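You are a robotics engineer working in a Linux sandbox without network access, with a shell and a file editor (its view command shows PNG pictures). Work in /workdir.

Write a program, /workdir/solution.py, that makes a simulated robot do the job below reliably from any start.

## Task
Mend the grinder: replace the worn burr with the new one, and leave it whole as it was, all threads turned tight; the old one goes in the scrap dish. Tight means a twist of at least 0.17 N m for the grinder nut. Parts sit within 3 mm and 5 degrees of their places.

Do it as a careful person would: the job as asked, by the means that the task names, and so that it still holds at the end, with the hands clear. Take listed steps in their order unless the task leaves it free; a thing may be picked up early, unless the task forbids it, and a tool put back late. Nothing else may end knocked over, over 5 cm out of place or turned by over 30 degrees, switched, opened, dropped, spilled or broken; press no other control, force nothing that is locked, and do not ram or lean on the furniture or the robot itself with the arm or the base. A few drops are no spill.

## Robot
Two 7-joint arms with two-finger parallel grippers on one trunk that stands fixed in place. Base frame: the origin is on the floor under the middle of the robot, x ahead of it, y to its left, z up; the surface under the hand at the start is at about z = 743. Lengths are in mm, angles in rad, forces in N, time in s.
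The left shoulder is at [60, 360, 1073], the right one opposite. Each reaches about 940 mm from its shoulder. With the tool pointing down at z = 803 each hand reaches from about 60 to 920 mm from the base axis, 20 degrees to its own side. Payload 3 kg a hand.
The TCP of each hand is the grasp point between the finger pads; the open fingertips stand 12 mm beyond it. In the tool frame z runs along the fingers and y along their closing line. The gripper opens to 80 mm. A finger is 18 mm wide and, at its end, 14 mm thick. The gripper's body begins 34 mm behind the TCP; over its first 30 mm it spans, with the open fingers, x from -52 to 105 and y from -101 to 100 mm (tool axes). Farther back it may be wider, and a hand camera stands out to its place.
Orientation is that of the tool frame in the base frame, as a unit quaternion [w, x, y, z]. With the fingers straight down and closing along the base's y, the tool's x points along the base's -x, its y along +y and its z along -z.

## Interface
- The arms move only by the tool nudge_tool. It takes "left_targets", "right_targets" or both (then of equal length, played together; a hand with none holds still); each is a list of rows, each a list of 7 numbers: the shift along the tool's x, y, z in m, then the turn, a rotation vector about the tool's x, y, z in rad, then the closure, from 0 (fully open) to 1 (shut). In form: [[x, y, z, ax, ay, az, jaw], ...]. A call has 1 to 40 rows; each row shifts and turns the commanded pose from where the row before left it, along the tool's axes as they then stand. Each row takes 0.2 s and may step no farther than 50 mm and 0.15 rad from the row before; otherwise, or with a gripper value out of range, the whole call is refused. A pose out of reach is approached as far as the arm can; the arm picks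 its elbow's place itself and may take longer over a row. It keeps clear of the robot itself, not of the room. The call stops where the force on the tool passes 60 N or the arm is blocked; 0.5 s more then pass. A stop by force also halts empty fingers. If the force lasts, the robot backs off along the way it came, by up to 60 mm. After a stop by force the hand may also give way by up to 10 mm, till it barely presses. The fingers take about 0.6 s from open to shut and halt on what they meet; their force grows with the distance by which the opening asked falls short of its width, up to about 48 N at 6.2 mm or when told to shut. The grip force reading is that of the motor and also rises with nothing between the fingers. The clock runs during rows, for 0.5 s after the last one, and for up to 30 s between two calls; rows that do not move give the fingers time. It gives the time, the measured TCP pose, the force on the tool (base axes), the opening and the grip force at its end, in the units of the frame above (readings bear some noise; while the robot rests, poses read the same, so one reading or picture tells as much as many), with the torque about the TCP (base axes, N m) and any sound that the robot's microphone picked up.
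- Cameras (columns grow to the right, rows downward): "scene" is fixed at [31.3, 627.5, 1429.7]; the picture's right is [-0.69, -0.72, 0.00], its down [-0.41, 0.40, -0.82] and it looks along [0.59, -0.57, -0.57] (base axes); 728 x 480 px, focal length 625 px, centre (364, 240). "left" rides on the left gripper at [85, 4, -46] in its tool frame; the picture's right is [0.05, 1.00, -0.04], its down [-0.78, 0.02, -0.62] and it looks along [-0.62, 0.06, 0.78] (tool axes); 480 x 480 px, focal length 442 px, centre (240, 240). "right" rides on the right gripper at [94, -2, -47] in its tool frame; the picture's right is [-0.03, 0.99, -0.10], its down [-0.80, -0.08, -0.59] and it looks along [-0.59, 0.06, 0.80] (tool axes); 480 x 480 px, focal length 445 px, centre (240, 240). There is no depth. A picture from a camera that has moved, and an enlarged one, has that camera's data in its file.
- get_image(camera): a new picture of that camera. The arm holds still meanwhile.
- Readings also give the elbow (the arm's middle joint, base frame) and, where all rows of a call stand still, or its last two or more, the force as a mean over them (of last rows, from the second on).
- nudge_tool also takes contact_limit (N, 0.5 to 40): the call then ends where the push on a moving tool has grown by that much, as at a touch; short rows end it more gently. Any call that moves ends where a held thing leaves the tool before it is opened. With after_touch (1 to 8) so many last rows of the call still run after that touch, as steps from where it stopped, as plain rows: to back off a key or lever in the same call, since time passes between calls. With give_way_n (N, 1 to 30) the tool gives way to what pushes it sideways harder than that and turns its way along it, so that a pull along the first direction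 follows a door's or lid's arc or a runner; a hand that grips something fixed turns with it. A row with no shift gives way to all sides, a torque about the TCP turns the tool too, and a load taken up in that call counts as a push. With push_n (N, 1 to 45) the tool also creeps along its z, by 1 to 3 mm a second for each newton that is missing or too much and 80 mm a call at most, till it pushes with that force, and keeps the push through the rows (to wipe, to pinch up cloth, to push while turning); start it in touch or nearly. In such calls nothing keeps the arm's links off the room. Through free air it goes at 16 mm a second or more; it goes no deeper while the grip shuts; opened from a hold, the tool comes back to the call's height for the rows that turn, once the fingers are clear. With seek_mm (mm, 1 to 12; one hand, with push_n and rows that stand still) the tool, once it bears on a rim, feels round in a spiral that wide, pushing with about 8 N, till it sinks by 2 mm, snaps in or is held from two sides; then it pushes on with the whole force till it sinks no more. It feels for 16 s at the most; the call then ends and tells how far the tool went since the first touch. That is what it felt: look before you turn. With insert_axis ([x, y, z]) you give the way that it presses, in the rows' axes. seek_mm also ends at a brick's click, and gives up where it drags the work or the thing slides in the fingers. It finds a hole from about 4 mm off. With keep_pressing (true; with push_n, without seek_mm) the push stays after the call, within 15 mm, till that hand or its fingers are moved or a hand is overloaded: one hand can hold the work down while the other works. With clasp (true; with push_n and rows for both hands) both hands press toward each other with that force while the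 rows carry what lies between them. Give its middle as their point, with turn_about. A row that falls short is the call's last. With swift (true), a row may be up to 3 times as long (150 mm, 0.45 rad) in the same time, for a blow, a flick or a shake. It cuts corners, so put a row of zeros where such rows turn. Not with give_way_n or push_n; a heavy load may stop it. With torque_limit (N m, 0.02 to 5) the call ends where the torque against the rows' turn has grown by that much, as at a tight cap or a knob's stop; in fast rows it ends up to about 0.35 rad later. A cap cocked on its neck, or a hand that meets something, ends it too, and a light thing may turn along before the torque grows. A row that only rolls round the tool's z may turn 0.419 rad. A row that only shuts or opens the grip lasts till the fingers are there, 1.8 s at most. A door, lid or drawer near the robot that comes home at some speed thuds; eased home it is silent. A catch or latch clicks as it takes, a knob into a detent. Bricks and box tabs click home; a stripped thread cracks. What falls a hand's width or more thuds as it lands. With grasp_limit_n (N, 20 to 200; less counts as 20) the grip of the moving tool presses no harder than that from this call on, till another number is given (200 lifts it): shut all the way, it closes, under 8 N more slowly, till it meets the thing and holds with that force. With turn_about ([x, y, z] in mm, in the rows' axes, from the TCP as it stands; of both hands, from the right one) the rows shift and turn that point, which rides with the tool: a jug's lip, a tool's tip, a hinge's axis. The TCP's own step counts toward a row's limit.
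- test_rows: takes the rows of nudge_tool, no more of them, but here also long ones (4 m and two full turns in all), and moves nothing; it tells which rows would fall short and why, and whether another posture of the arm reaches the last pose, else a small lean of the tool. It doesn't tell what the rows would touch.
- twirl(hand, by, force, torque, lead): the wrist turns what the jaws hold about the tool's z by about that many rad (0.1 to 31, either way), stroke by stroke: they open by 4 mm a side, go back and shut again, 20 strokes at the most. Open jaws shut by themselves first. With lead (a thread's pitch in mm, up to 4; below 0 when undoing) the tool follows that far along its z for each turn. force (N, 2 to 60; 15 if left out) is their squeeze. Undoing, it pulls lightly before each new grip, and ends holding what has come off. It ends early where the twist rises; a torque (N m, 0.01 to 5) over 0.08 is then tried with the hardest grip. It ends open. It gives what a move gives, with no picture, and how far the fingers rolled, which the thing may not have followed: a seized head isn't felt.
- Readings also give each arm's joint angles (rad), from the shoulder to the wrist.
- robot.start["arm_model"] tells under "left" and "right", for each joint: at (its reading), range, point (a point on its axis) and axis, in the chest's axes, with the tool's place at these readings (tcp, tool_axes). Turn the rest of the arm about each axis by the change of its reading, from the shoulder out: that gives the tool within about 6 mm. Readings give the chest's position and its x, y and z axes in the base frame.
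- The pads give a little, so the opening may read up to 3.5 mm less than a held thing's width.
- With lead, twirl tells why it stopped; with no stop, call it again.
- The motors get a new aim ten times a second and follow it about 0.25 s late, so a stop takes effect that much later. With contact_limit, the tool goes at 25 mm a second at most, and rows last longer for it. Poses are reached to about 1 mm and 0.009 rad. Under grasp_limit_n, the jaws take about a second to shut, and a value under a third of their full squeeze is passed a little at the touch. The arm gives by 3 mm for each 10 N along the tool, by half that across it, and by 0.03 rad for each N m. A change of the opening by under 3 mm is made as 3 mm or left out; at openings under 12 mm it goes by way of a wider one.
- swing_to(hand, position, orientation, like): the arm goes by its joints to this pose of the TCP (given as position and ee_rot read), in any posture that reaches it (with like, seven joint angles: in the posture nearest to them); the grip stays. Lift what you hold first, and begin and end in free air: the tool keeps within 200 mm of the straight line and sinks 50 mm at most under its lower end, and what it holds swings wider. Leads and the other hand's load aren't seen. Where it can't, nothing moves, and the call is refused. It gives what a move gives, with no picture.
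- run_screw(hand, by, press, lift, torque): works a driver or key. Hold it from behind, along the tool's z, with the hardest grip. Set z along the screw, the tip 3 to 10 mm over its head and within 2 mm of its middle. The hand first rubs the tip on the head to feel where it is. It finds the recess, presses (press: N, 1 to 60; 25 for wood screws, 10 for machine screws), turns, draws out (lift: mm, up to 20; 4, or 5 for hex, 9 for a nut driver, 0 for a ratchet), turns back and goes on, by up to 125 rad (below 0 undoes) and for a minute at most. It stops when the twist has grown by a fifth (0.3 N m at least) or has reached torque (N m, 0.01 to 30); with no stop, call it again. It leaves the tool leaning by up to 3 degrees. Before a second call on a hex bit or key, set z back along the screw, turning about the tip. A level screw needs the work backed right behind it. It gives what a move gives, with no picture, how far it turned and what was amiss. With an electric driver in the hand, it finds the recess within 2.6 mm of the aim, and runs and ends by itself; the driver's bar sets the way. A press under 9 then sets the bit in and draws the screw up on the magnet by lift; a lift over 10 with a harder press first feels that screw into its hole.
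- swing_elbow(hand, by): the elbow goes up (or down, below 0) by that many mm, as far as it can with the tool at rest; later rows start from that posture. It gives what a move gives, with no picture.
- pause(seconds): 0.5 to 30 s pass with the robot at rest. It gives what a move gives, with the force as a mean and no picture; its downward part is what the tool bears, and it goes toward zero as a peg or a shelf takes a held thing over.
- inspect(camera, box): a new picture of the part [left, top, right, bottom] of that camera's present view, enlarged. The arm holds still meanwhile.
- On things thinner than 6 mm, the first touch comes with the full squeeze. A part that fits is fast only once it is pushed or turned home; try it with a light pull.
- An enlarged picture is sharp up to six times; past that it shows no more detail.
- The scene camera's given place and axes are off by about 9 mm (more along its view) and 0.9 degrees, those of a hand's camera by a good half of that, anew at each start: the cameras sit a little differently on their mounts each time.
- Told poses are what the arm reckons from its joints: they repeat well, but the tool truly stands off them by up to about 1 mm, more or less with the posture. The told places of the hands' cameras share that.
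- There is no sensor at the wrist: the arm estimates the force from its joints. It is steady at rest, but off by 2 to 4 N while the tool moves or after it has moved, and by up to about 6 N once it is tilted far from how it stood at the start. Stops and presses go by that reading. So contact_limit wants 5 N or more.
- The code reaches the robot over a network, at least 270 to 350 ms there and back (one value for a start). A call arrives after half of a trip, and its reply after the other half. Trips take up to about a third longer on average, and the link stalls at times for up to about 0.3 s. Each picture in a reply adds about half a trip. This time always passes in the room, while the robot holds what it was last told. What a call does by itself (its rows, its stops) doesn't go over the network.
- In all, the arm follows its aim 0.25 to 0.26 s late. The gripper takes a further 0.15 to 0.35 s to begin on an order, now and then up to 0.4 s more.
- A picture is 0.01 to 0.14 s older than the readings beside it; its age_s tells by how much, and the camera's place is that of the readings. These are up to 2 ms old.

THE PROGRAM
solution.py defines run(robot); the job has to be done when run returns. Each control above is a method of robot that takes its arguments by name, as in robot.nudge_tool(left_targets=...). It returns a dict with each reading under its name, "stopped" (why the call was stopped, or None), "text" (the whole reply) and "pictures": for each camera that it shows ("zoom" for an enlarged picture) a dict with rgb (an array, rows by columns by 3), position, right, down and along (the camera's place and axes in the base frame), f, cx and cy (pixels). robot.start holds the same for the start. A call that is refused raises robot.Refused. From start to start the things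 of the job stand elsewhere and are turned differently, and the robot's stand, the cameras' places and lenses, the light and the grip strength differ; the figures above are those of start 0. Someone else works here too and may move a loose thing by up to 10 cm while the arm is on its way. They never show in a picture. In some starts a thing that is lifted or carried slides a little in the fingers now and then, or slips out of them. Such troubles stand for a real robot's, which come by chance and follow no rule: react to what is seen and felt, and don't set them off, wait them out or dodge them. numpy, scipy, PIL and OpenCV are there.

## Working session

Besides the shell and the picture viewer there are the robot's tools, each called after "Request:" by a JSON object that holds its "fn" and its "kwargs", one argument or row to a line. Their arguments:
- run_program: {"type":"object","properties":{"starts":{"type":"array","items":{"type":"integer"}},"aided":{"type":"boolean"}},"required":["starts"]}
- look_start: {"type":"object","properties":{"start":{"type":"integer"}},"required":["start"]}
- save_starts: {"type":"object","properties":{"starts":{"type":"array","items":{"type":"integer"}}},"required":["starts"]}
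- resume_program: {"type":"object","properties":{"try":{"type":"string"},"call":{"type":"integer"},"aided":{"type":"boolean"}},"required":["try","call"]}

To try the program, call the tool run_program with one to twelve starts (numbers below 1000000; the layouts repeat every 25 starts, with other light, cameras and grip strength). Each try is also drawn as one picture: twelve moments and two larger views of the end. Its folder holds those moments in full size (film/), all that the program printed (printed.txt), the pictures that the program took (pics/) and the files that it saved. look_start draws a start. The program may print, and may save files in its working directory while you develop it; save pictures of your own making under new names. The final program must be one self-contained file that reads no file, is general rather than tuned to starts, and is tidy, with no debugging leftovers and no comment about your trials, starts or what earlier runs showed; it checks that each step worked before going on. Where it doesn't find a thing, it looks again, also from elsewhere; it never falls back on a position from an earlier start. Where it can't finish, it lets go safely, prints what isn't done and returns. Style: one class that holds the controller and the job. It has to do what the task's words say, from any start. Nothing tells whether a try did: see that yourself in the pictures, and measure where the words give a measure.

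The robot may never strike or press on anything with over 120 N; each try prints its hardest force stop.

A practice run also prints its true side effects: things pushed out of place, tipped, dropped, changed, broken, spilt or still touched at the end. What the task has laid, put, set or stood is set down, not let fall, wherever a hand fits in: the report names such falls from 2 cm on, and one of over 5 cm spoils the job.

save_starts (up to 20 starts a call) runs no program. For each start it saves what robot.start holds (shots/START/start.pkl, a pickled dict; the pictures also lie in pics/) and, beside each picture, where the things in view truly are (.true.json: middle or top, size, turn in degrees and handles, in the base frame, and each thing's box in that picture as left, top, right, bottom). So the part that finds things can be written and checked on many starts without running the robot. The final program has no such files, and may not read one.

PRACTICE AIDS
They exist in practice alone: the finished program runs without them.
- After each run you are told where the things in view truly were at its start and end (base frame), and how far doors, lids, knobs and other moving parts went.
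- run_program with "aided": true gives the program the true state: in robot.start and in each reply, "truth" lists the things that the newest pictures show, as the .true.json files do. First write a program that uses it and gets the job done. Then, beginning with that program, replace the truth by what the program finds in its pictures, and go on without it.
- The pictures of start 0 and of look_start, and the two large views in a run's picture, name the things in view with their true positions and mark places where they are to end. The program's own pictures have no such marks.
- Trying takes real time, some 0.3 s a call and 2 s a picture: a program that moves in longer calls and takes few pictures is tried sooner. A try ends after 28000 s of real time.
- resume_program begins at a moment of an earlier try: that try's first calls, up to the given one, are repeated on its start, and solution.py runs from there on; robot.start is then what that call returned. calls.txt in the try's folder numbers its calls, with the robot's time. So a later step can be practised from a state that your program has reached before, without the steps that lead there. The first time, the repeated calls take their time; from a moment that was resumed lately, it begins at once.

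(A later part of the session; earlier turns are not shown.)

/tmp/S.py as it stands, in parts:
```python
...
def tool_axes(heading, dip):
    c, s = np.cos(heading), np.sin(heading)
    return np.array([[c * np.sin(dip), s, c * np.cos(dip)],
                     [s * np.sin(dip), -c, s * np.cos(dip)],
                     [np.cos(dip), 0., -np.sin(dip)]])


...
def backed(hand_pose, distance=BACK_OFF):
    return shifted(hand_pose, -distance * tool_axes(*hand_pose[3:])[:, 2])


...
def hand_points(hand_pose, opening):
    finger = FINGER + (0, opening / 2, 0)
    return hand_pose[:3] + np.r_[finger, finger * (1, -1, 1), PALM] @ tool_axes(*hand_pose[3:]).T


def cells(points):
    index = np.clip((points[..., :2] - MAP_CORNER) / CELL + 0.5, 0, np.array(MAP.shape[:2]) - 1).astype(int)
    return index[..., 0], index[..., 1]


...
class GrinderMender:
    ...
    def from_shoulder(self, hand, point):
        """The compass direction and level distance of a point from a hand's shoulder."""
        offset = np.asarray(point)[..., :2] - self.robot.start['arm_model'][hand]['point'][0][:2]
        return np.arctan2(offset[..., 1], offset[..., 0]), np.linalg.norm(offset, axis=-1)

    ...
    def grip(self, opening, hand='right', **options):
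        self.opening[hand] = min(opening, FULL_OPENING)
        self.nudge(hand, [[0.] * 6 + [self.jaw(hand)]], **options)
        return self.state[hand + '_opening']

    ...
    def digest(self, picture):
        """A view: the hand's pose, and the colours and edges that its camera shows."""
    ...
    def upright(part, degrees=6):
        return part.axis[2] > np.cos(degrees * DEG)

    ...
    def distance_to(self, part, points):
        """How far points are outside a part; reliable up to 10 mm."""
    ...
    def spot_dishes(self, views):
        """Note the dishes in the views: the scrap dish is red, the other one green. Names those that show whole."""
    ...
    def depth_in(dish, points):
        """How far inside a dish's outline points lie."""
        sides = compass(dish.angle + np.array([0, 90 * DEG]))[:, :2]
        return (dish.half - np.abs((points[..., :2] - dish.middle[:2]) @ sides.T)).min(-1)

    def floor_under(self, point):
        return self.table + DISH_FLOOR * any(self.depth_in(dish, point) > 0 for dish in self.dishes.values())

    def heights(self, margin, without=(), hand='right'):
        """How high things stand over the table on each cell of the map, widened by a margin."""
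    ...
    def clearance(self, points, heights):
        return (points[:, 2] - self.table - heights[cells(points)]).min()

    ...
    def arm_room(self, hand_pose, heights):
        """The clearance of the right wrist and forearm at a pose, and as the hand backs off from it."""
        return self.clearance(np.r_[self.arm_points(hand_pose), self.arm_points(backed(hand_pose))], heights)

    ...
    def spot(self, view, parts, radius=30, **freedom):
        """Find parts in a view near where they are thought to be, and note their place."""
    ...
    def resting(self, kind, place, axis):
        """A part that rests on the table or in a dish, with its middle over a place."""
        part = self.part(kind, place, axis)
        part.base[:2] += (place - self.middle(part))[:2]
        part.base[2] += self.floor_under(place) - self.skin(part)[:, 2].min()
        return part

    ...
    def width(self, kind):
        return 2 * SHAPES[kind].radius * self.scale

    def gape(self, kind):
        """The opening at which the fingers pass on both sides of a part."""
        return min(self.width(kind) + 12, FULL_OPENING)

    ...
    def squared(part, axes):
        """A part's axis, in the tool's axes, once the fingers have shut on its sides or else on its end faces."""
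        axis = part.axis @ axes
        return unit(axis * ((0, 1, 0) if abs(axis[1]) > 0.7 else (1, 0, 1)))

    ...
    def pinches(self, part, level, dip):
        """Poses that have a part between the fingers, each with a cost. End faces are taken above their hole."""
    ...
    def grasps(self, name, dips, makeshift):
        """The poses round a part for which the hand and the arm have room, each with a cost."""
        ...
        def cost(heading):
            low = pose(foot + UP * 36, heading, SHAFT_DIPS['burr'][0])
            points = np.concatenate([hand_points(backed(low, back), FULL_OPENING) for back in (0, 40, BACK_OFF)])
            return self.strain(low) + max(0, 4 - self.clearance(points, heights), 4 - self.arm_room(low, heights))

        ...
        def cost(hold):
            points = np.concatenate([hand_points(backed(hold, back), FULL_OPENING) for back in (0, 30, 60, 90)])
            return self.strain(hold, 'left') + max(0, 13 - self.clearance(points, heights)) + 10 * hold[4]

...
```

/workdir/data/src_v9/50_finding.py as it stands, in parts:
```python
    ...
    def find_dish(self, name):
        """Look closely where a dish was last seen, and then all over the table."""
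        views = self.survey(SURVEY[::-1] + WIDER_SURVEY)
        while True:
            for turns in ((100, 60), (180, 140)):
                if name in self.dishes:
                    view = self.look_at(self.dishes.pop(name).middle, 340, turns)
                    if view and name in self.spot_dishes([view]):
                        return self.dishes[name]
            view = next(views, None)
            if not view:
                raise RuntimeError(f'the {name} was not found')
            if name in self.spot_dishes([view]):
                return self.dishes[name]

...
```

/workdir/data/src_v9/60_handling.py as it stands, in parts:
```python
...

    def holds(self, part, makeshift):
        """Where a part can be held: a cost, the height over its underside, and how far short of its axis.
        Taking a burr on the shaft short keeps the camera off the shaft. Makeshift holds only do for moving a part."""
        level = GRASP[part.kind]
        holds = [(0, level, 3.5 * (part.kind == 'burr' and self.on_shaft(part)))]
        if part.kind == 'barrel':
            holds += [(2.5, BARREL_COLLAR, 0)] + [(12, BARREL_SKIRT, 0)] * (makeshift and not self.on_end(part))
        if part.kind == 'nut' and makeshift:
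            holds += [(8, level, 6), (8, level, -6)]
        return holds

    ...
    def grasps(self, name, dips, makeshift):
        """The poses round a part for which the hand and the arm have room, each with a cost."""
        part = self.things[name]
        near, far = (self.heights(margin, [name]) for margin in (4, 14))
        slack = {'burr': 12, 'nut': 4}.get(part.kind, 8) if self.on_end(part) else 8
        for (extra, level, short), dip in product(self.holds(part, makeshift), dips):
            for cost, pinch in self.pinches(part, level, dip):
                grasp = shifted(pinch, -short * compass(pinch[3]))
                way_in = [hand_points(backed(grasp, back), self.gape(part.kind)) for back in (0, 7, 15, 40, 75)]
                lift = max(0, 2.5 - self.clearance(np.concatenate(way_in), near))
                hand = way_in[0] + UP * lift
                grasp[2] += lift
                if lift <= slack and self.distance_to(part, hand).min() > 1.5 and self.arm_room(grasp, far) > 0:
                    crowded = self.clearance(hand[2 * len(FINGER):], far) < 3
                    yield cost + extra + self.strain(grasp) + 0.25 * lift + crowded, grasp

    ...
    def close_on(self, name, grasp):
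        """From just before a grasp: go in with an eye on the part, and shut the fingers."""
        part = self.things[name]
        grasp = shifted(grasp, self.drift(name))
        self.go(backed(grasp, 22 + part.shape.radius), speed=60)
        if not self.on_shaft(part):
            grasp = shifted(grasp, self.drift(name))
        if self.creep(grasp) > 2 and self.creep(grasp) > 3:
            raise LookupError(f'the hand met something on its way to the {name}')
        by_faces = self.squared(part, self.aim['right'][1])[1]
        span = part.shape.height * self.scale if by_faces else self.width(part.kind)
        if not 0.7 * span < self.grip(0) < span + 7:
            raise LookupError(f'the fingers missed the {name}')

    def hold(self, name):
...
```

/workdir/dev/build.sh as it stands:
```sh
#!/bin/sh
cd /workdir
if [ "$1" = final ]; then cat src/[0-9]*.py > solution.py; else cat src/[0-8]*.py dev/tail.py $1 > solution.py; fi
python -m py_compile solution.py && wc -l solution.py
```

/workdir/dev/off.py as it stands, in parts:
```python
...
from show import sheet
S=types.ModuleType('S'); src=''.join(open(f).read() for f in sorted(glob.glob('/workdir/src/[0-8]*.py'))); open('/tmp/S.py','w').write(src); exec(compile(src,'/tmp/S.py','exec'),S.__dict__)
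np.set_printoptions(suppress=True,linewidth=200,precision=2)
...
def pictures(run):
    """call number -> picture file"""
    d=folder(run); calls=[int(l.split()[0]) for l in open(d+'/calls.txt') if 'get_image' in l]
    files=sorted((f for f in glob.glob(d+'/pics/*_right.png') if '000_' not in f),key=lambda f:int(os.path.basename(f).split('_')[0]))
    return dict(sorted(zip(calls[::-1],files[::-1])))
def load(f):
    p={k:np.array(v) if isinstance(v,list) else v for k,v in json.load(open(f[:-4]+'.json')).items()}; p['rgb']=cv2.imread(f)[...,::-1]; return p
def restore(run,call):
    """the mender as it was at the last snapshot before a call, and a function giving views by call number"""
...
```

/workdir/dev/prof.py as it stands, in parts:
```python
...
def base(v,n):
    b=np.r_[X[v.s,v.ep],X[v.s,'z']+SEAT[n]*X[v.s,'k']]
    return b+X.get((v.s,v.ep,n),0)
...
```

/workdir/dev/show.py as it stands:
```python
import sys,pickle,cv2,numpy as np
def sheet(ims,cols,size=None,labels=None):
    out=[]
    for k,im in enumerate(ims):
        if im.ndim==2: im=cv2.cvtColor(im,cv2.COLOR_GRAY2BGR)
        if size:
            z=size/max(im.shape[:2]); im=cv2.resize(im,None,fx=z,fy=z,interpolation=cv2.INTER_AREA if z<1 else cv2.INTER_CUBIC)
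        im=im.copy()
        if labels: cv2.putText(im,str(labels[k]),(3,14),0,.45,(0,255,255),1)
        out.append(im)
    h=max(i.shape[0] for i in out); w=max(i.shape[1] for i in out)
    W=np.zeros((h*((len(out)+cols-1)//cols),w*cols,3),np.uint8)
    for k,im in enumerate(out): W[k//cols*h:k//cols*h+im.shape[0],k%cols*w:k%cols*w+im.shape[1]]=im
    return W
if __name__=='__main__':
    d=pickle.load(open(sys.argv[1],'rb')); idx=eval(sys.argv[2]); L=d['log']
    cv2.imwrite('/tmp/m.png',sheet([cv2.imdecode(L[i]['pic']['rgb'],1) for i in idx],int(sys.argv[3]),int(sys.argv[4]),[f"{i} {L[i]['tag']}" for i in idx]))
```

```bash
cd /workdir && cat src/30_vision*
```

```text
    # ---------------------------------------------------------------- seeing

    def look(self):
        return self.digest(self.robot.get_image(camera='right')['pictures']['right'])

    def digest(self, picture):
        """A view: the hand's pose, and the colours and edges that its camera shows."""
        axes = np.array([picture['right'], picture['down'], picture['along']]).T @ np.linalg.inv(self.mount[1])
        rgb = cv2.GaussianBlur(picture['rgb'].astype(np.float32), (0, 0), 0.9)
        slopes = np.array([cv2.Sobel(rgb, -1, dx, 1 - dx) / 8 for dx in (1, 0)])
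        grain = np.percentile(np.sqrt((slopes ** 2).sum((0, 3))), 30)
        slopes /= np.maximum(cv2.GaussianBlur(rgb.mean(2), (0, 0), 8) + 15, 100 * grain)[..., None]
        logs = np.log(cv2.GaussianBlur(rgb, (0, 0), 1) + 4)
        return SimpleNamespace(at=picture['position'] - axes @ self.mount[0], axes=axes, error=np.zeros(3),
                               focal=picture['f'], centre=np.array([picture['cx'], picture['cy']]) - 0.5,
                               size=np.array(rgb.shape[1::-1]), slopes=slopes, gaps=self.edge_gaps(*slopes),
                               tint=logs[..., :2] - logs[..., 1:], opening=self.state['right_opening'])

    @staticmethod
    def edge_gaps(slope_x, slope_y):
        """For each of eight directions, how far each pixel is from an edge that faces that way."""
        xx, xy, yy = (slope_x ** 2).sum(2), (slope_x * slope_y).sum(2), (slope_y ** 2).sum(2)
        angle = np.arctan2(2 * xy, xx - yy) / 2
        strength = 1000 * np.sqrt(xx + yy)
        edges = cv2.Canny((strength * np.cos(angle)).astype(np.int16), (strength * np.sin(angle)).astype(np.int16),
                          22, 40, L2gradient=True) > 0
        return np.array([cv2.distanceTransform(
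            (~edges | (np.abs(np.cos(angle - k * np.pi / 8)) < np.cos(21 * DEG))).astype(np.uint8), cv2.DIST_L2, 3)
            for k in range(8)])

    def camera(self, view):
        return view.at - view.error + view.axes @ self.eye_at, view.axes @ self.eye_axes

    def project(self, view, points):
        """The pixels of points, whether they are in the picture, and their depths."""
        eye, axes = self.camera(view)
        rays = (points - eye) @ axes
        depth = np.maximum(rays[..., 2], 1e-3)
        pixels = rays[..., :2] * (view.focal / depth)[..., None] + view.centre
        return pixels, ((pixels > 2) & (pixels < view.size - 3)).all(-1), depth

    @staticmethod
    def part(kind, base, axis=UP):
        return SimpleNamespace(kind=kind, shape=SHAPES[kind], base=np.array(base, float), axis=np.array(axis, float))

    @staticmethod
    def upright(part, degrees=6):
        return part.axis[2] > np.cos(degrees * DEG)

    @staticmethod
    def on_end(part):
        return abs(part.axis[2]) > np.cos(15 * DEG)

    def middle(self, part):
        return part.base + part.axis * self.scale * part.shape.height / 2

    def flipped(self, part):
        return self.part(part.kind, 2 * self.middle(part) - part.base, -part.axis)

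    def righted(self, part):
        """A burr's two ends are alike, so the upper one counts as its top."""
        return self.flipped(part) if part.kind == 'burr' and part.axis[2] < 0 else part

    def distance_to(self, part, points):
        """How far points are outside a part; reliable up to 10 mm."""
        offsets = (points - part.base) / self.scale
        along = offsets @ part.axis
        out = np.sqrt(np.maximum((offsets ** 2).sum(-1) - along ** 2, 0))
        field = part.shape.field
        return field[np.clip(4 * along + 40.5, 0, field.shape[0] - 1).astype(int),
                     np.clip(4 * out + 0.5, 0, field.shape[1] - 1).astype(int)]

    def contour(self, part, eye):
        """Points on a part's sharp corners and silhouette as seen from the eye, and directions across them."""
        frame = frame_around(part.axis)
        eye = frame.T @ (eye - part.base) / self.scale
        rings = part.shape.rings
        outward = compass(rings[:, 2])
        points = outward * rings[:, :1] + UP * rings[:, 1:2]
        sight = np.c_[outward @ eye - rings[:, 0], eye[2] - rings[:, 1]]
        before, after = (sight * rings[:, 4:6]).sum(1) > 0, (sight * rings[:, 6:8]).sum(1) > 0
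        shown = np.where(rings[:, 3] > 0, before | after, before != after)
        points, across = [points[shown]], [np.cross(points - eye, np.cross(UP, outward))[shown]]
        radius, height, flat, steep = part.shape.slices[part.shape.slices[:, 2] > 0.05].T
        cosine = (radius * flat - steep * (eye[2] - height)) / (flat * np.hypot(*eye[:2]) + 1e-9)
        grazed = np.abs(cosine) < 1
        for side in (1, -1):
            outward = compass(np.arctan2(eye[1], eye[0]) + side * np.arccos(cosine[grazed]))
            points.append(outward * radius[grazed, None] + UP * height[grazed, None])
            across.append(outward * flat[grazed, None] + UP * steep[grazed, None])
        return part.base + self.scale * np.concatenate(points) @ frame.T, np.concatenate(across) @ frame.T

    def outline(self, view, parts, screens=()):
        """The contour points that no part or screen hides, their normals in the picture, and whose they are."""
        eye, axes = self.camera(view)
        contours = [self.contour(part, eye) for part in parts]
        points, across = (np.concatenate(column) for column in zip(*contours))
        owner = np.repeat(np.arange(len(parts)), [len(contour[0]) for contour in contours])
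        rays = points[:, None] + unit(eye - points)[:, None] * np.r_[1, 2:20:2, 20:190:4][:, None]
        free = np.all([self.distance_to(part, rays).min(1) > -0.45 for part in (*parts, *screens)], 0)
        return points[free], unit((across[free] @ axes)[:, :2]), owner[free]

    @staticmethod
    def nearest_edges(view, pixels, normals, reach):
        """How far along its normal each pixel is from a fitting edge, and whether there is one within reach."""
        steps = np.arange(-reach - 1, reach + 1.01, 0.5)
        probes = (pixels[:, None] + steps[:, None] * normals[:, None]).astype(np.float32)
        slope_x, slope_y = (cv2.remap(slope, probes, None, cv2.INTER_LINEAR) for slope in view.slopes)
        x, y = normals.T[..., None, None]
        sheer = np.linalg.norm(slope_x * x + slope_y * y, axis=2)
        askew = np.linalg.norm(slope_y * x - slope_x * y, axis=2)[:, 2:-2]
        inner = sheer[:, 2:-2]
        peaks = (inner >= sheer[:, 1:-3]) & (inner > sheer[:, 3:-1]) & (inner > 0.025) & (askew < 0.45 * inner)
        merit = peaks * np.sqrt(np.minimum(inner, 0.2)) * np.exp(-0.5 * (steps[2:-2] / (0.6 * reach)) ** 2)
        rows, best = np.arange(len(pixels)), merit.argmax(1) + 2
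        before, top, after = sheer[rows, best - 2], sheer[rows, best], sheer[rows, best + 2]
        fraction = np.clip(0.5 * (before - after) / np.minimum(before - 2 * top + after, -1e-6), -0.5, 0.5)
        return steps[best] + fraction, peaks.any(1)

    def agreement(self, view, parts, screens=()):
        """The share of the parts' outline that lies on edges in the picture, allowing for a blurred camera."""
        points, normals, _ = self.outline(view, parts, screens)
        pixels, inside, depth = self.project(view, points)
        if inside.sum() < 20:
            return 0.
        reach = max(1, round(1.2 * view.focal / np.median(depth)) / 2)
        misses, found = self.nearest_edges(view, pixels[inside], normals[inside], reach)
        return (1 - 0.3 * np.abs(misses[found]) / reach).sum() / max(inside.sum(), 0.5 * len(inside)) / self.sharpness

    def sweep(self, view, parts, shifts):
        """Try the parts at many shifts: the best match with the picture, and its shift."""
        points, normals, _ = self.outline(view, parts)
        chosen = np.linspace(0, len(points) - 1, 90).astype(int)
        facing = np.round(np.arctan2(normals[chosen, 1], normals[chosen, 0]) * 8 / np.pi).astype(int) % 8
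        pixels, inside, depth = self.project(view, points[chosen] + shifts[:, None])
        x, y = np.moveaxis(np.clip(pixels + 0.5, 0, view.size - 1).astype(int), -1, 0)
        slack = 1.5 + 3 * view.focal / depth
        along, athwart = (np.maximum(0, 1 - view.gaps[way, y, x] / slack) for way in (facing, (facing + 4) % 8))
        matches = ((along - 0.4 * athwart) * inside).mean(1)
        return matches.max(), shifts[matches.argmax()]

    def fit(self, views, parts, reaches, shift=(10, 10, 0), play=(0, 0, 0), tilt=0, calibrate=False, screens=()):
        """Move the parts till their outlines lie on the edges in the views. shift (all together), play and
        tilt (each by itself) say how far they may be off. Calibrating also frees their size and the camera."""
        spread = np.concatenate([shift, np.array([0.04, 6, 6, 6, 0.015, 0.015, 0.015]) * calibrate,
                                 *[np.r_[np.multiply(play, PLAY[part.kind]), [tilt] * 3] for part in parts]]) + 1e-7
        total = np.zeros(len(spread))
        for reach in reaches:
            units = np.r_[spread, np.full(3 * len(views), 0.15 * reach)]
            system, pull = np.eye(len(units)), -np.concatenate([total] + [view.error for view in views]) / units
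            for number, view in enumerate(views):
                rates, misses = self.misfit(view, parts, reach, screens)
                rates = np.c_[rates, np.kron(np.eye(len(views))[number], rates[:, :3])] * units
                weights = 1 / (reach ** 2 + 16 * misses ** 2)
                system += rates.T * weights @ rates
                pull += rates.T @ (weights * misses)
            change, errors = np.split(np.linalg.solve(system, pull) * units, [len(spread)])
            total += change
            self.adjust(parts, change)
            for view, error in zip(views, errors.reshape(-1, 3)):
                view.error = view.error + error

    def misfit(self, view, parts, reach, screens):
        """How fast outline points move with each unknown of a fit, and how many pixels they are off their edges."""
        points, normals, owner = self.outline(view, parts, screens)
        pixels, used, depth = self.project(view, points)
        misses = np.zeros(len(points))
        if used.any():
            misses[used], used[used.copy()] = self.nearest_edges(view, pixels[used], normals[used], reach)
        eye, axes = self.camera(view)
        rates = np.c_[view.focal * normals, -(normals * (pixels - view.centre)).sum(1)] @ axes.T / depth[:, None]
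        columns = [rates, (rates * (points - parts[0].base)).sum(1, keepdims=True),
                   -rates @ view.axes, -np.cross(points - eye, rates) @ view.axes]
        for number, part in enumerate(parts):
            columns.append(np.c_[rates, np.cross(points - self.middle(part), rates)] * (owner == number)[:, None])
        return np.hstack(columns)[used], misses[used]

    def adjust(self, parts, change):
        origin = parts[0].base
        self.scale *= 1 + change[3]
        self.eye_at, self.eye_axes = self.eye_at + change[4:7], rotation(change[7:10]) @ self.eye_axes
        for part, own in zip(parts, change[10:10 + 6 * len(parts)].reshape(-1, 6)):
            part.base = part.base + change[:3] + change[3] * (part.base - origin) + own[:3]
            middle = self.middle(part)
            part.axis = rotation(own[3:]) @ part.axis
            part.base = part.base + middle - self.middle(part)
```

```bash
cd /workdir/dev && cat > r182.py <<'EOF'
from off import *
DEG=S.DEG
m,V=restore('056_start182',173)
print('scale',m.scale,'table',m.table,{k:(d.middle,d.half,d.angle/DEG) for k,d in m.dishes.items()})
p=m.things['new burr']; print(p.base, m.depth_in(m.dishes['spares dish'],p.base))
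def show(name,dips,mk=False):
    g=sorted(m.grasps(name,dips,mk),key=lambda o:o[0]+4*o[1][4]); print(len(g),[(round(float(c+4*x[4]),1),int(x[3]/DEG),int(x[4]/DEG),round(float(x[2]-m.table),1)) for c,x in g[:8]])
show('new burr',S.BURR_DIPS)
P=pictures('055_start182')
m.things['new burr']=m.resting('burr',np.array([640,-464,m.table]),S.UP)
for k,(x,y) in dict(barrel=(547,-345),head=(460,-189),nut=(580,-159)).items(): m.things[k].base[:2]=x,y
v=m.digest(load(P[226])); print(m.spot_dishes([v]), m.spot(v,[m.things['new burr']]), m.things['new burr'].base, m.things['new burr'].axis)
print({k:(d.middle,d.half,d.angle/DEG) for k,d in m.dishes.items()}, m.ground[S.cells(m.things['new burr'].base)], m.depth_in(m.dishes['spares dish'],m.things['new burr'].base))
show('new burr',S.BURR_DIPS); show('new burr',S.ALL_DIPS,True)
EOF
python r182.py; grep -m2 'spares dish' ../runs/056_start182/log.txt | head; python - <<'EOF'
import json,glob
for f in glob.glob('/workdir/shots/7/pics/*.true.json'):
    d=json.load(open(f)); d=d if isinstance(d,list) else d.get('things',d)
    for t in d:
        if 'dish' in t['name'] or t['name']=='burr': print({k:v for k,v in t.items() if k!='box'})
EOF
```

```text
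scale 0.9485650957650497 table 747.5962748581496 {'spares dish': (array([347.16,  25.92, 747.6 ]), array([50.09, 49.69]), 8.530765533447266), 'scrap dish': (array([513.45, 201.05, 747.6 ]), array([52.18, 50.37]), 14.931416511535646)}
[317.33  21.66 752.09] 19.950338148630944
43 [(4.4, 101, 32, 20.5), (4.8, 101, 44, 21.3), (5.2, 116, 32, 24.8), (5.4, 106, 50, 21.5), (5.4, 116, 26, 27.3), (5.5, 101, 38, 26.7), (5.7, 101, 26, 27.3), (5.7, 116, 38, 24.7)]
['spares dish'] True [ 641.67 -466.13  747.6 ] [-0.  0.  1.]
{'spares dish': (array([ 664.46, -476.31,  747.6 ]), array([49.37, 53.25]), 56.30992889404297), 'scrap dish': (array([513.45, 201.05, 747.6 ]), array([52.18, 50.37]), 14.931416511535646)} -0.0 28.64078039398709
0 []
0 []
#29 44s    spot_dishes -> ['scrap dish', 'spares dish']
#35 63s    spot_dishes -> ['spares dish']
{'name': 'burr', 'centre': [317.0, 22.0, 761.0], 'size': [37.0, 37.0, 18.0], 'yaw': -19.0, 'tilt': 0, 'foot_top_z': [752.0, 770.0]}
{'name': 'scrap dish', 'centre': [515.0, 201.0, 754.0], 'size': [99.0, 103.0, 11.0], 'yaw': -75.0, 'tilt': 0, 'foot_top_z': [749.0, 760.0]}
{'name': 'burr', 'centre': [317.0, 22.0, 761.0], 'size': [37.0, 37.0, 18.0], 'yaw': -19.0, 'tilt': 0, 'foot_top_z': [752.0, 770.0]}
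{'name': 'scrap dish', 'centre': [515.0, 201.0, 754.0], 'size': [99.0, 103.0, 11.0], 'yaw': -75.0, 'tilt': 0, 'foot_top_z': [749.0, 760.0]}
{'name': 'burr', 'centre': [317.0, 22.0, 761.0], 'size': [37.0, 37.0, 18.0], 'yaw': -19.0, 'tilt': 0, 'foot_top_z': [752.0, 770.0]}
{'name': 'scrap dish', 'centre': [515.0, 201.0, 754.0], 'size': [99.0, 103.0, 11.0], 'yaw': -75.0, 'tilt': 0, 'foot_top_z': [749.0, 760.0]}
```

```bash
cd /workdir/dev && cat >> r182.py <<'EOF'
part=m.things['new burr']; near,far=(m.heights(g,['new burr']) for g in (4,14))
for dip in (38,90):
  for c,g in m.pinches(part,13,dip*DEG):
    way=[S.hand_points(S.backed(g,b),m.gape('burr')) for b in (0,7,15,40,75)]
    lift=max(0,2.5-m.clearance(np.concatenate(way),near)); g[2]+=lift
    print((dip,int(g[3]/DEG),round(float(lift),1),round(float(m.distance_to(part,way[0]+S.UP*lift).min()),1),round(m.arm_room(g,far))),end=' ')
i,j=S.cells(part.base); im=near[i-60:i+60,j-60:j+60]; cv2.imwrite('/workdir/pics/pp.png',cv2.resize(cv2.applyColorMap((np.clip(im,0,30)*8).astype(np.uint8),cv2.COLORMAP_JET),(360,360),interpolation=0))
EOF
python r182.py | tail -1
```

```text
(38, 19, 16.6, 6.3, 119) (38, 34, 16.6, 6.3, 121) (38, 49, 16.6, 6.3, 120) (38, 64, 16.6, 6.3, 114) (38, 79, 16.6, 6.3, 112) (38, 94, 16.6, 6.3, 113) (38, 109, 16.6, 6.3, 116) (38, 124, 14.4, 6.2, 105) (38, 139, 31.3, 9.8, 83) (38, 154, 94.7, 9.8, 100) (38, 169, 114.2, 9.8, 76) (38, 184, 113.8, 9.8, 61) (38, 199, 115.4, 9.8, 75) (38, 214, 101.9, 9.8, 120) (38, 229, 54.6, 9.8, 117) (38, 244, 16.6, 6.3, 62) (38, 259, 59.0, 9.8, 41) (38, 274, 41.4, 9.8, 36) (38, 289, 41.4, 9.8, 48) (38, 304, 49.7, 9.8, 78) (90, 79, 14.2, 6.5, 82) (90, 94, 14.2, 6.5, 82) (90, 109, 14.2, 6.5, 82) (90, 124, 14.2, 6.5, 82) (90, 139, 14.2, 6.5, 82) (90, 154, 14.2, 6.5, 82)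 (90, 169, 14.2, 6.5, 82) (90, 184, 14.2, 6.5, 82) (90, 199, 14.2, 6.5, 82) (90, 214, 14.2, 6.5, 82) (90, 229, 14.2, 6.5, 82) (90, 244, 14.2, 6.5, 82) (90, 259, 14.2, 6.5, 82) (90, 274, 14.2, 6.5, 82) (90, 289, 14.2, 6.5, 82) (90, 304, 14.2, 6.5, 82) (90, 319, 14.2, 6.5, 82) (90, 334, 14.2, 6.5, 82) 
```

```bash
cd /workdir; cd dev && cat > gb.py <<'EOF'
from off import *
import re
DEG=S.DEG
seen={}
for r in sorted(glob.glob('/workdir/runs/0[345]*'),reverse=True):
    n=r.split('/')[-1]; lay=int(n.split('start')[1])%25
    if int(n[:3])<34 or seen.get(lay,0)>=2 or not os.path.exists(r+'/state.pkl'): continue
    L=open(r+'/log.txt').read().split('\n'); k=[int(l.split()[0][1:]) for l in L if l.endswith('== put_on new burr')]
    if not k: continue
    try: m,V=restore(n,k[0])
    except Exception as e: continue
    p=m.things.get('new burr'); d=m.dishes.get('spares dish')
    if p is None or d is None or m.depth_in(d,p.base)<5: continue
    seen[lay]=seen.get(lay,0)+1
    rim=m.heights(0,['new burr']); near=m.heights(4,['new burr'])
    g=sorted(m.grasps('new burr',S.BURR_DIPS,False),key=lambda o:o[0]+4*o[1][4])
    def f(c,x):
        shut=np.concatenate([S.hand_points(x,o)[:2*len(S.FINGER)] for o in (m.gape('burr'),m.width('burr'),m.width('burr')-8)])
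        return f"c{c+4*x[4]:.1f} w{(x[3]-m.from_shoulder('right',x)[0])/DEG:3.0f} d{x[4]/DEG:.0f} z{x[2]-m.table:.0f} cl{m.clearance(shut,rim):5.1f}/{m.clearance(shut,near):5.1f}"
    print(f"{lay:2d} {n:13s} depth {m.depth_in(d,p.base):.0f} n{len(g):3d} |",' | '.join(f(*o) for o in g[:2]))
EOF
python gb.py | sort -n
```

```text
 0 043_start0    depth 37 n 58 | c6.5 w105 d38 z29 cl  2.5/  2.5 | c6.5 w 90 d32 z28 cl  6.4/  2.5
 1 043_start1    depth 33 n 20 | c7.4 w155 d50 z27 cl  8.2/  2.5 | c7.9 w170 d50 z27 cl  4.8/  2.5
 4 039_start4    depth 34 n 36 | c5.1 w 60 d32 z28 cl  2.5/  2.5 | c5.5 w 60 d26 z28 cl  2.5/  2.5
 4 048_start29   depth 35 n 60 | c5.3 w 60 d26 z28 cl  2.5/  2.5 | c5.6 w 45 d26 z28 cl  2.5/  2.5
 5 043_start105  depth 39 n 41 | c7.0 w105 d44 z27 cl  7.7/  2.5 | c7.4 w105 d38 z29 cl 10.5/  2.5
 7 048_start32   depth 21 n 31 | c5.4 w 45 d32 z28 cl  2.5/  2.5 | c5.7 w 60 d32 z27 cl  0.6/  0.6
 7 056_start182  depth 20 n 43 | c4.4 w 45 d32 z20 cl -5.5/ -5.5 | c4.8 w 45 d44 z21 cl -5.5/ -5.5
 8 056_start183  depth 25 n 81 | c5.5 w 75 d38 z29 cl  2.5/  2.5 | c5.9 w 75 d44 z29 cl  2.5/  2.5
 9 043_start9    depth 33 n 53 | c6.9 w270 d38 z21 cl  2.5/  2.5 | c7.0 w255 d38 z21 cl  2.5/  2.5
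10 054_start160  depth 32 n 43 | c7.2 w135 d44 z29 cl  2.5/  2.5 | c7.4 w135 d38 z29 cl  2.5/  2.5
11 039_start11   depth 27 n 59 | c6.6 w150 d38 z29 cl  2.5/  2.5 | c6.9 w165 d38 z29 cl  2.5/  2.5
11 048_start36   depth 23 n 59 | c6.6 w150 d38 z29 cl  2.5/  2.5 | c6.9 w165 d38 z29 cl  2.5/  2.5
12 043_start112  depth 34 n 69 | c5.7 w 45 d38 z29 cl  9.3/  2.5 | c5.9 w 30 d38 z25 cl  6.2/  2.7
13 048_start38   depth 38 n 72 | c5.2 w120 d26 z28 cl  2.5/  2.5 | c5.5 w135 d26 z28 cl  2.5/  2.5
13 054_start163  depth 37 n 71 | c4.8 w105 d26 z28 cl  2.5/  2.5 | c5.1 w120 d26 z28 cl  2.5/  2.5
14 043_start14   depth 21 n 23 | c7.7 w270 d32 z25 cl  6.6/  2.7 | c7.8 w255 d26 z28 cl  4.1/  2.5
14 048_start139  depth 21 n 25 | c6.3 w 30 d32 z27 cl  1.0/  1.0 | c7.7 w270 d32 z25 cl  6.6/  2.7
15 043_start15   depth 34 n 47 | c4.5 w 30 d32 z25 cl  6.8/  2.7 | c4.8 w 45 d38 z25 cl  5.0/  2.7
15 054_start165  depth 35 n 22 | c4.9 w 45 d38 z25 cl  6.2/  2.7 | c5.4 w 45 d32 z25 cl  6.6/  2.7
16 039_start16   depth 26 n 23 | c6.5 w 75 d32 z29 cl  2.6/  2.6 | c7.9 w255 d26 z28 cl  7.3/  2.5
16 048_start41   depth 26 n 80 | c5.6 w 60 d38 z29 cl  2.5/  2.5 | c5.7 w 75 d38 z29 cl  5.3/  2.5
17 039_start17   depth 35 n 57 | c4.9 w 30 d26 z28 cl  5.7/  2.5 | c5.1 w 60 d38 z27 cl  7.0/  2.5
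17 048_start42   depth 35 n 60 | c4.9 w 30 d26 z28 cl  2.5/  2.5 | c5.2 w 45 d38 z26 cl  7.7/  2.5
18 039_start18   depth 28 n 61 | c6.4 w105 d44 z29 cl  2.5/  2.5 | c6.5 w 45 d44 z29 cl  2.5/  2.5
18 048_start43   depth 28 n 60 | c6.0 w105 d44 z29 cl  2.5/  2.5 | c6.2 w 45 d44 z29 cl  2.5/  2.5
19 039_start19   depth 39 n 72 | c3.9 w 75 d44 z22 cl  3.1/  2.7 | c4.4 w 80 d50 z21 cl  2.5/  2.5
20 039_start20   depth 42 n 76 | c5.2 w 95 d50 z25 cl  5.9/  2.5 | c5.4 w 90 d44 z27 cl  7.9/  2.5
20 048_start45   depth 41 n 45 | c5.5 w 95 d50 z25 cl  5.9/  2.5 | c5.6 w 90 d44 z27 cl  7.9/  2.5
22 039_start22   depth 31 n 53 | c9.1 w285 d38 z29 cl  2.5/  2.5 | c9.1 w300 d38 z29 cl  2.5/  2.5
22 048_start47   depth 33 n 52 | c9.3 w285 d38 z29 cl  2.5/  2.5 | c9.4 w300 d38 z29 cl  2.5/  2.5
23 043_start23   depth 30 n 29 | c6.5 w120 d38 z29 cl  2.5/  2.5 | c6.8 w135 d38 z29 cl  2.5/  2.5
23 054_start173  depth 30 n 29 | c6.5 w120 d38 z29 cl  2.5/  2.5 | c6.8 w135 d38 z29 cl  2.5/  2.5
24 039_start24   depth 39 n 56 | c5.8 w170 d50 z23 cl  3.6/  2.5 | c5.8 w 30 d26 z29 cl  3.2/  3.2
24 048_start49   depth 38 n 57 | c5.9 w170 d50 z23 cl  3.6/  2.5 | c5.9 w 30 d26 z29 cl  3.2/  3.2
```

```bash
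cd /workdir && python - <<'EOF'
import glob
def sub(pat, a, b):
    f = glob.glob(pat)[0]; s = open(f).read(); assert s.count(a) == 1, (f, a, s.count(a)); open(f, 'w').write(s.replace(a, b))
sub('src/60_*', '''    def holds(self, part, makeshift):''', '''    def span(self, part, hand_pose):
        """How wide a part is between the fingers."""
        by_faces = self.squared(part, tool_axes(*hand_pose[3:]))[1]
        return part.shape.height * self.scale if by_faces else self.width(part.kind)

    def holds(self, part, makeshift):''')
sub('src/60_*', '''        """The poses round a part for which the hand and the arm have room, each with a cost."""
        part = self.things[name]
''', '''        """The poses round a part for which the hand and the arm have room, each with a cost.
        The fingers also have to shut without catching the rim of a dish."""
        part, rims = self.things[name], self.heights(0, self.things)
''')
sub('src/60_*', '''                lift = max(0, 2.5 - self.clearance(np.concatenate(way_in), near))
''', '''                shut = hand_points(grasp, 0.75 * self.span(part, grasp))
                lift = 2.5 - min(2.5, self.clearance(np.concatenate(way_in), near), self.clearance(shut, rims))
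''')
sub('src/60_*', '''        by_faces = self.squared(part, self.aim['right'][1])[1]
        span = part.shape.height * self.scale if by_faces else self.width(part.kind)
        if not 0.7 * span < self.grip(0) < span + 7:
            raise LookupError(f'the fingers missed the {name}')
''', '''        span, opening = self.span(part, grasp), self.grip(0)
        if not 0.7 * span < opening < span + 7:
            raise LookupError(f'the fingers missed the {name}')
        if opening > span + 0.8 + self.whim / 2 and self.upright(part) and self.floor_under(part.base) > self.table:
            raise LookupError(f'the fingers caught the dish with the {name}')
''')
sub('src/50_*', '''        self.spot_dishes([view])
        return self.spot(view, [part])
''', '''        self.spot_dishes([view])
        part.base[2] = max(part.base[2], self.floor_under(part.base))
        return self.spot(view, [part])
''')
EOF
cd dev; python gb.py | sort -n | awk '$1==7||$1==14||$1==19||$1==9'; python r182.py | sed -n '3,7p' | cut -c1-250; head -30 cover3.py
```

```text
 7 048_start32   depth 21 n 28 | c5.4 w 45 d32 z28 cl  2.5/  2.5 | c5.8 w 60 d26 z29 cl  3.2/  3.2
 7 056_start182  depth 20 n 29 | c5.4 w 45 d32 z28 cl  2.5/  2.5 | c5.6 w 60 d26 z28 cl  2.5/  2.5
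 9 043_start9    depth 33 n 53 | c6.9 w270 d38 z21 cl  2.5/  2.5 | c7.0 w255 d38 z21 cl  2.5/  2.5
14 043_start14   depth 21 n 22 | c7.7 w270 d32 z25 cl  6.6/  2.7 | c7.8 w255 d26 z28 cl  4.1/  2.5
14 048_start139  depth 21 n 23 | c6.6 w 30 d32 z28 cl  2.5/  2.5 | c7.7 w270 d32 z25 cl  6.6/  2.7
19 039_start19   depth 39 n 72 | c3.9 w 75 d44 z22 cl  3.1/  2.7 | c4.4 w 80 d50 z21 cl  2.5/  2.5
29 [(5.4, 101, 32, 28.5), (5.6, 116, 26, 27.8), (5.8, 101, 26, 27.8), (6.1, 86, 32, 28.5), (6.2, 116, 32, 28.5), (6.4, 86, 26, 27.8), (7.7, 266, 32, 28.5), (7.9, 371, 32, 22.4)]
['spares dish'] True [ 641.67 -466.13  747.6 ] [-0.  0.  1.]
{'spares dish': (array([ 664.46, -476.31,  747.6 ]), array([49.37, 53.25]), 56.30992889404297), 'scrap dish': (array([513.45, 201.05, 747.6 ]), array([52.18, 50.37]), 14.931416511535646)} -0.0 28.64078039398709
0 []
0 []
"""parts against a dish's rim, outside or inside"""
from fake import *
from collections import defaultdict
def reachable(m,g):
    w=S.backed(g,S.HAND_LENGTH); return np.hypot(m.from_shoulder('right',w)[1],w[2]-1073)<np.interp(g[4]/DEG,[20,50],[770,790])
rng=np.random.default_rng(2); R=defaultdict(list)
for n in range(25):
    w=world(n); full=dict(w.things)
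    for name,gone in (('nut',[]),('head',['nut']),('worn burr',['nut','head','barrel'])):
        kind=name.split()[-1]
        for where in ('out','in'):
            for lie in ('side','end'):
                w.things={k:v for k,v in full.items() if k not in gone}
                d=w.dishes[rng.choice(list(w.dishes))]; way=S.compass(rng.uniform(0,6.28)); ax=S.compass(rng.uniform(0,6.28)) if lie=='side' else UP*rng.choice([-1,1])
                for r in (range(140,0,-1) if where=='out' else range(100)):
                    part=w.righted(w.resting(kind,d.middle+r*way,ax)); sk=w.skin(part); dep=w.depth_in(d,sk[sk[:,2]<w.table+12])
                    if (dep.max()>2 if where=='out' else dep.min()<6): break
                w.things[name]=part
                R[name,where,lie].append(any(reachable(w,g) for c,g in w.grasps(name,S.ALL_DIPS[::-1],True)))
print(*[f"{' '.join(k)} {sum(v)}" for k,v in R.items()],sep=' | ')
```

```bash
cd /workdir && awk 'NR>320{printf "%s:%s:%s  ", $1,$2,substr($4,1,3)} NR>320&&NR%14==0{print ""}' runs/055_start183/calls.txt
```

```text
321:755.0:nud  322:757.0:nud  
323:757.3:get  324:758.0:get  325:759.0:tes  326:761.2:nud  327:766.8:nud  328:767.2:get  329:767.8:tes  330:772.5:nud  331:773.0:get  332:773.8:tes  333:777.0:nud  334:785.9:nud  335:786.3:get  336:788.3:nud  
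337:792.0:nud  338:793.9:nud  339:796.8:nud  340:797.3:tes  341:800.3:nud  342:806.7:nud  343:807.0:get  344:808.8:nud  345:809.1:get  346:812.0:nud  347:813.4:nud  348:813.8:tes  349:816.6:nud  350:824.1:nud  
351:824.5:get  352:826.8:nud  353:828.9:nud  354:830.7:nud  355:831.9:nud  356:836.0:nud  357:837.8:nud  358:841.0:nud  359:842.9:nud  360:847.0:nud  361:848.8:nud  362:852.7:nud  363:854.5:nud  364:857.7:nud  
365:859.5:nud  366:862.8:nud  367:864.5:nud  368:867.8:nud  369:869.6:nud  370:872.7:nud  371:874.5:nud  372:878.1:nud  373:880.4:nud  374:884.4:nud  375:886.3:nud  376:889.3:nud  377:891.1:nud  378:894.8:nud  
379:896.6:nud  380:900.7:nud  381:902.5:nud  382:906.6:nud  383:908.4:nud  384:913.1:nud  385:915.4:nud  386:919.5:nud  387:921.4:nud  388:925.4:nud  389:927.2:nud  390:931.7:nud  391:933.5:nud  392:937.6:nud  
393:939.9:nud  394:944.0:nud  395:945.8:nud  396:948.9:nud  397:950.7:nud  398:954.6:nud  399:956.5:nud  400:960.3:nud  401:962.2:nud  402:965.2:nud  403:967.2:nud  404:970.3:nud  405:972.5:nud  406:976.4:nud  
407:978.3:nud  408:982.3:nud  409:984.5:nud  410:988.2:nud  411:990.0:nud  412:994.0:nud  413:995.6:nud  414:998.6:nud  415:999.7:nud  416:1002.8:nud  417:1003.9:nud  418:1006.4:nud  419:1007.5:nud  420:1010.4:nud  
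421:1012.6:nud  422:1014.1:nud  423:1016.1:nud  424:1018.0:nud  425:1019.5:nud  426:1021.8:nud  427:1022.2:tes  428:1026.6:nud  429:1026.9:get  430:1027.9:tes  431:1031.7:nud  432:1032.1:get  433:1032.7:tes  434:1034.3:nud  
435:1036.4:nud  436:1036.7:get  437:1038.1:nud  438:1041.5:nud  439:1042.0:tes  440:1045.0:nud  441:1045.4:get  
```

```bash
cd /workdir; cd dev && sed -i "s/^v=m.digest(load(P\[226\])); print(m.spot_dishes(\[v\]), m.spot(v,\[m.things\['new burr'\]\])/v=m.digest(load(P[226])); m.view_of=lambda p:v; print(m.still_there('new burr')/" r182.py && python r182.py | sed -n '4,7p' | cut -c1-220; timeout 500 python cover3.py; cd ..; cat > solution.py <<'EOF'
def run(robot):
    r = robot.get_image(camera='scene')
    print([(t['name'], t['yaw'], t['tilt']) for t in r['truth'] if 'grinder' in t['name']])
EOF
```

```text
True [ 639.3  -464.46  751.6 ] [-0.  0.  1.]
{'spares dish': (array([ 664.46, -476.31,  747.6 ]), array([49.37, 53.25]), 56.30992889404297), 'scrap dish': (array([513.45, 201.05, 747.6 ]), array([52.18, 50.37]), 14.931416511535646)} -0.0 25.738719409895
5 [(4.7, 49, 26, 27.8), (5.9, 34, 26, 27.8), (5.9, 64, 26, 27.8), (6.2, 19, 26, 27.8), (6.2, 79, 26, 27.8)]
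41 [(4.8, 49, 27, 28.0), (5.0, 64, 27, 28.0), (6.0, 34, 27, 28.0), (6.3, 19, 27, 28.0), (6.3, 79, 27, 28.0), (8.2, 173, 59, 27.6), (8.7, 179, 75, 27.5), (8.8, 169, 90, 26.5)]
nut out side 18 | nut out end 20 | nut in side 24 | nut in end 8 | head out side 25 | head out end 23 | head in side 24 | head in end 24 | worn burr out side 25 | worn burr out end 24 | worn burr in side 25 | worn burr in end 25
```

Request:
{"fn": "resume_program", "kwargs": {
  "try": "055_start183",
  "call": 351,
  "aided": true
}}

```text
start 183: the program ran to its end; ended at 825 s after 1 calls; force stops 0; side effects: mill barrel is still touched; mill nut is still touched; picture: runs/057_start183/film.png
truly, at the start (base frame, mm): grinder foot middle [435.0, -60.0, 827.0], turned -118.0 degrees; burr middle [350.0, 141.0, 761.0], turned -74.0 degrees; grinder barrel middle [435.0, -60.0, 815.0], turned -118.0 degrees; grinder head middle [435.0, -60.0, 876.0], turned -118.0 degrees; grinder nut middle [435.0, -60.0, 906.0], turned 31.0 degrees; mill scrap top [535.0, 123.0, 752.0], turned -95.0 degrees; box leaflet middle [762.0, -432.0, 885.0], turned -93.0 degrees; grinder leaflet middle [809.0, 5.0, 885.0], turned -92.0 degrees
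truly, at the end (base frame, mm): grinder foot middle [437.0, -61.0, 827.0], turned -58.0 degrees; grinder barrel middle [437.0, -62.0, 815.0], turned -109.0 degrees; grinder head middle [437.0, -62.0, 876.0], turned -138.0 degrees; grinder nut middle [437.0, -62.0, 942.0], turned 169.0 degrees; worn burr middle [537.0, 123.0, 761.0], turned -65.0 degrees; mill scrap top [535.0, 123.0, 752.0], turned -95.0 degrees; spares dish middle [357.0, 114.0, 754.0], turned -99.0 degrees; scrap dish middle [535.0, 123.0, 754.0], turned -95.0 degrees; grinder leaflet middle [809.0, 5.0, 885.0], turned -92.0 degrees
[('grinder foot', -58.0, 0), ('grinder barrel', -109.0, 0), ('grinder head', -138.0, 0), ('grinder nut', 169.0, 1), ('grinder leaflet', -92.0, 0)]
```

```bash
cd /workdir && cp data/solution_v9.py solution.py
```

```text
(no output)
```

```bash
cd /workdir/dev && sed -i "s#sorted(glob.glob('/workdir/src/\[0-8\]\*.py'))#sorted(glob.glob(__import__('os').environ.get('SRC','/workdir/src')+'/[0-8]*.py'))#" off.py && SRC=/workdir/data/src_v9 timeout 500 python cover3.py; cd ..; dev/build.sh
```

```text
nut out side 21 | nut out end 20 | nut in side 24 | nut in end 8 | head out side 25 | head out end 23 | head in side 24 | head in end 24 | worn burr out side 25 | worn burr out end 24 | worn burr in side 25 | worn burr in end 25
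1630 solution.py
```

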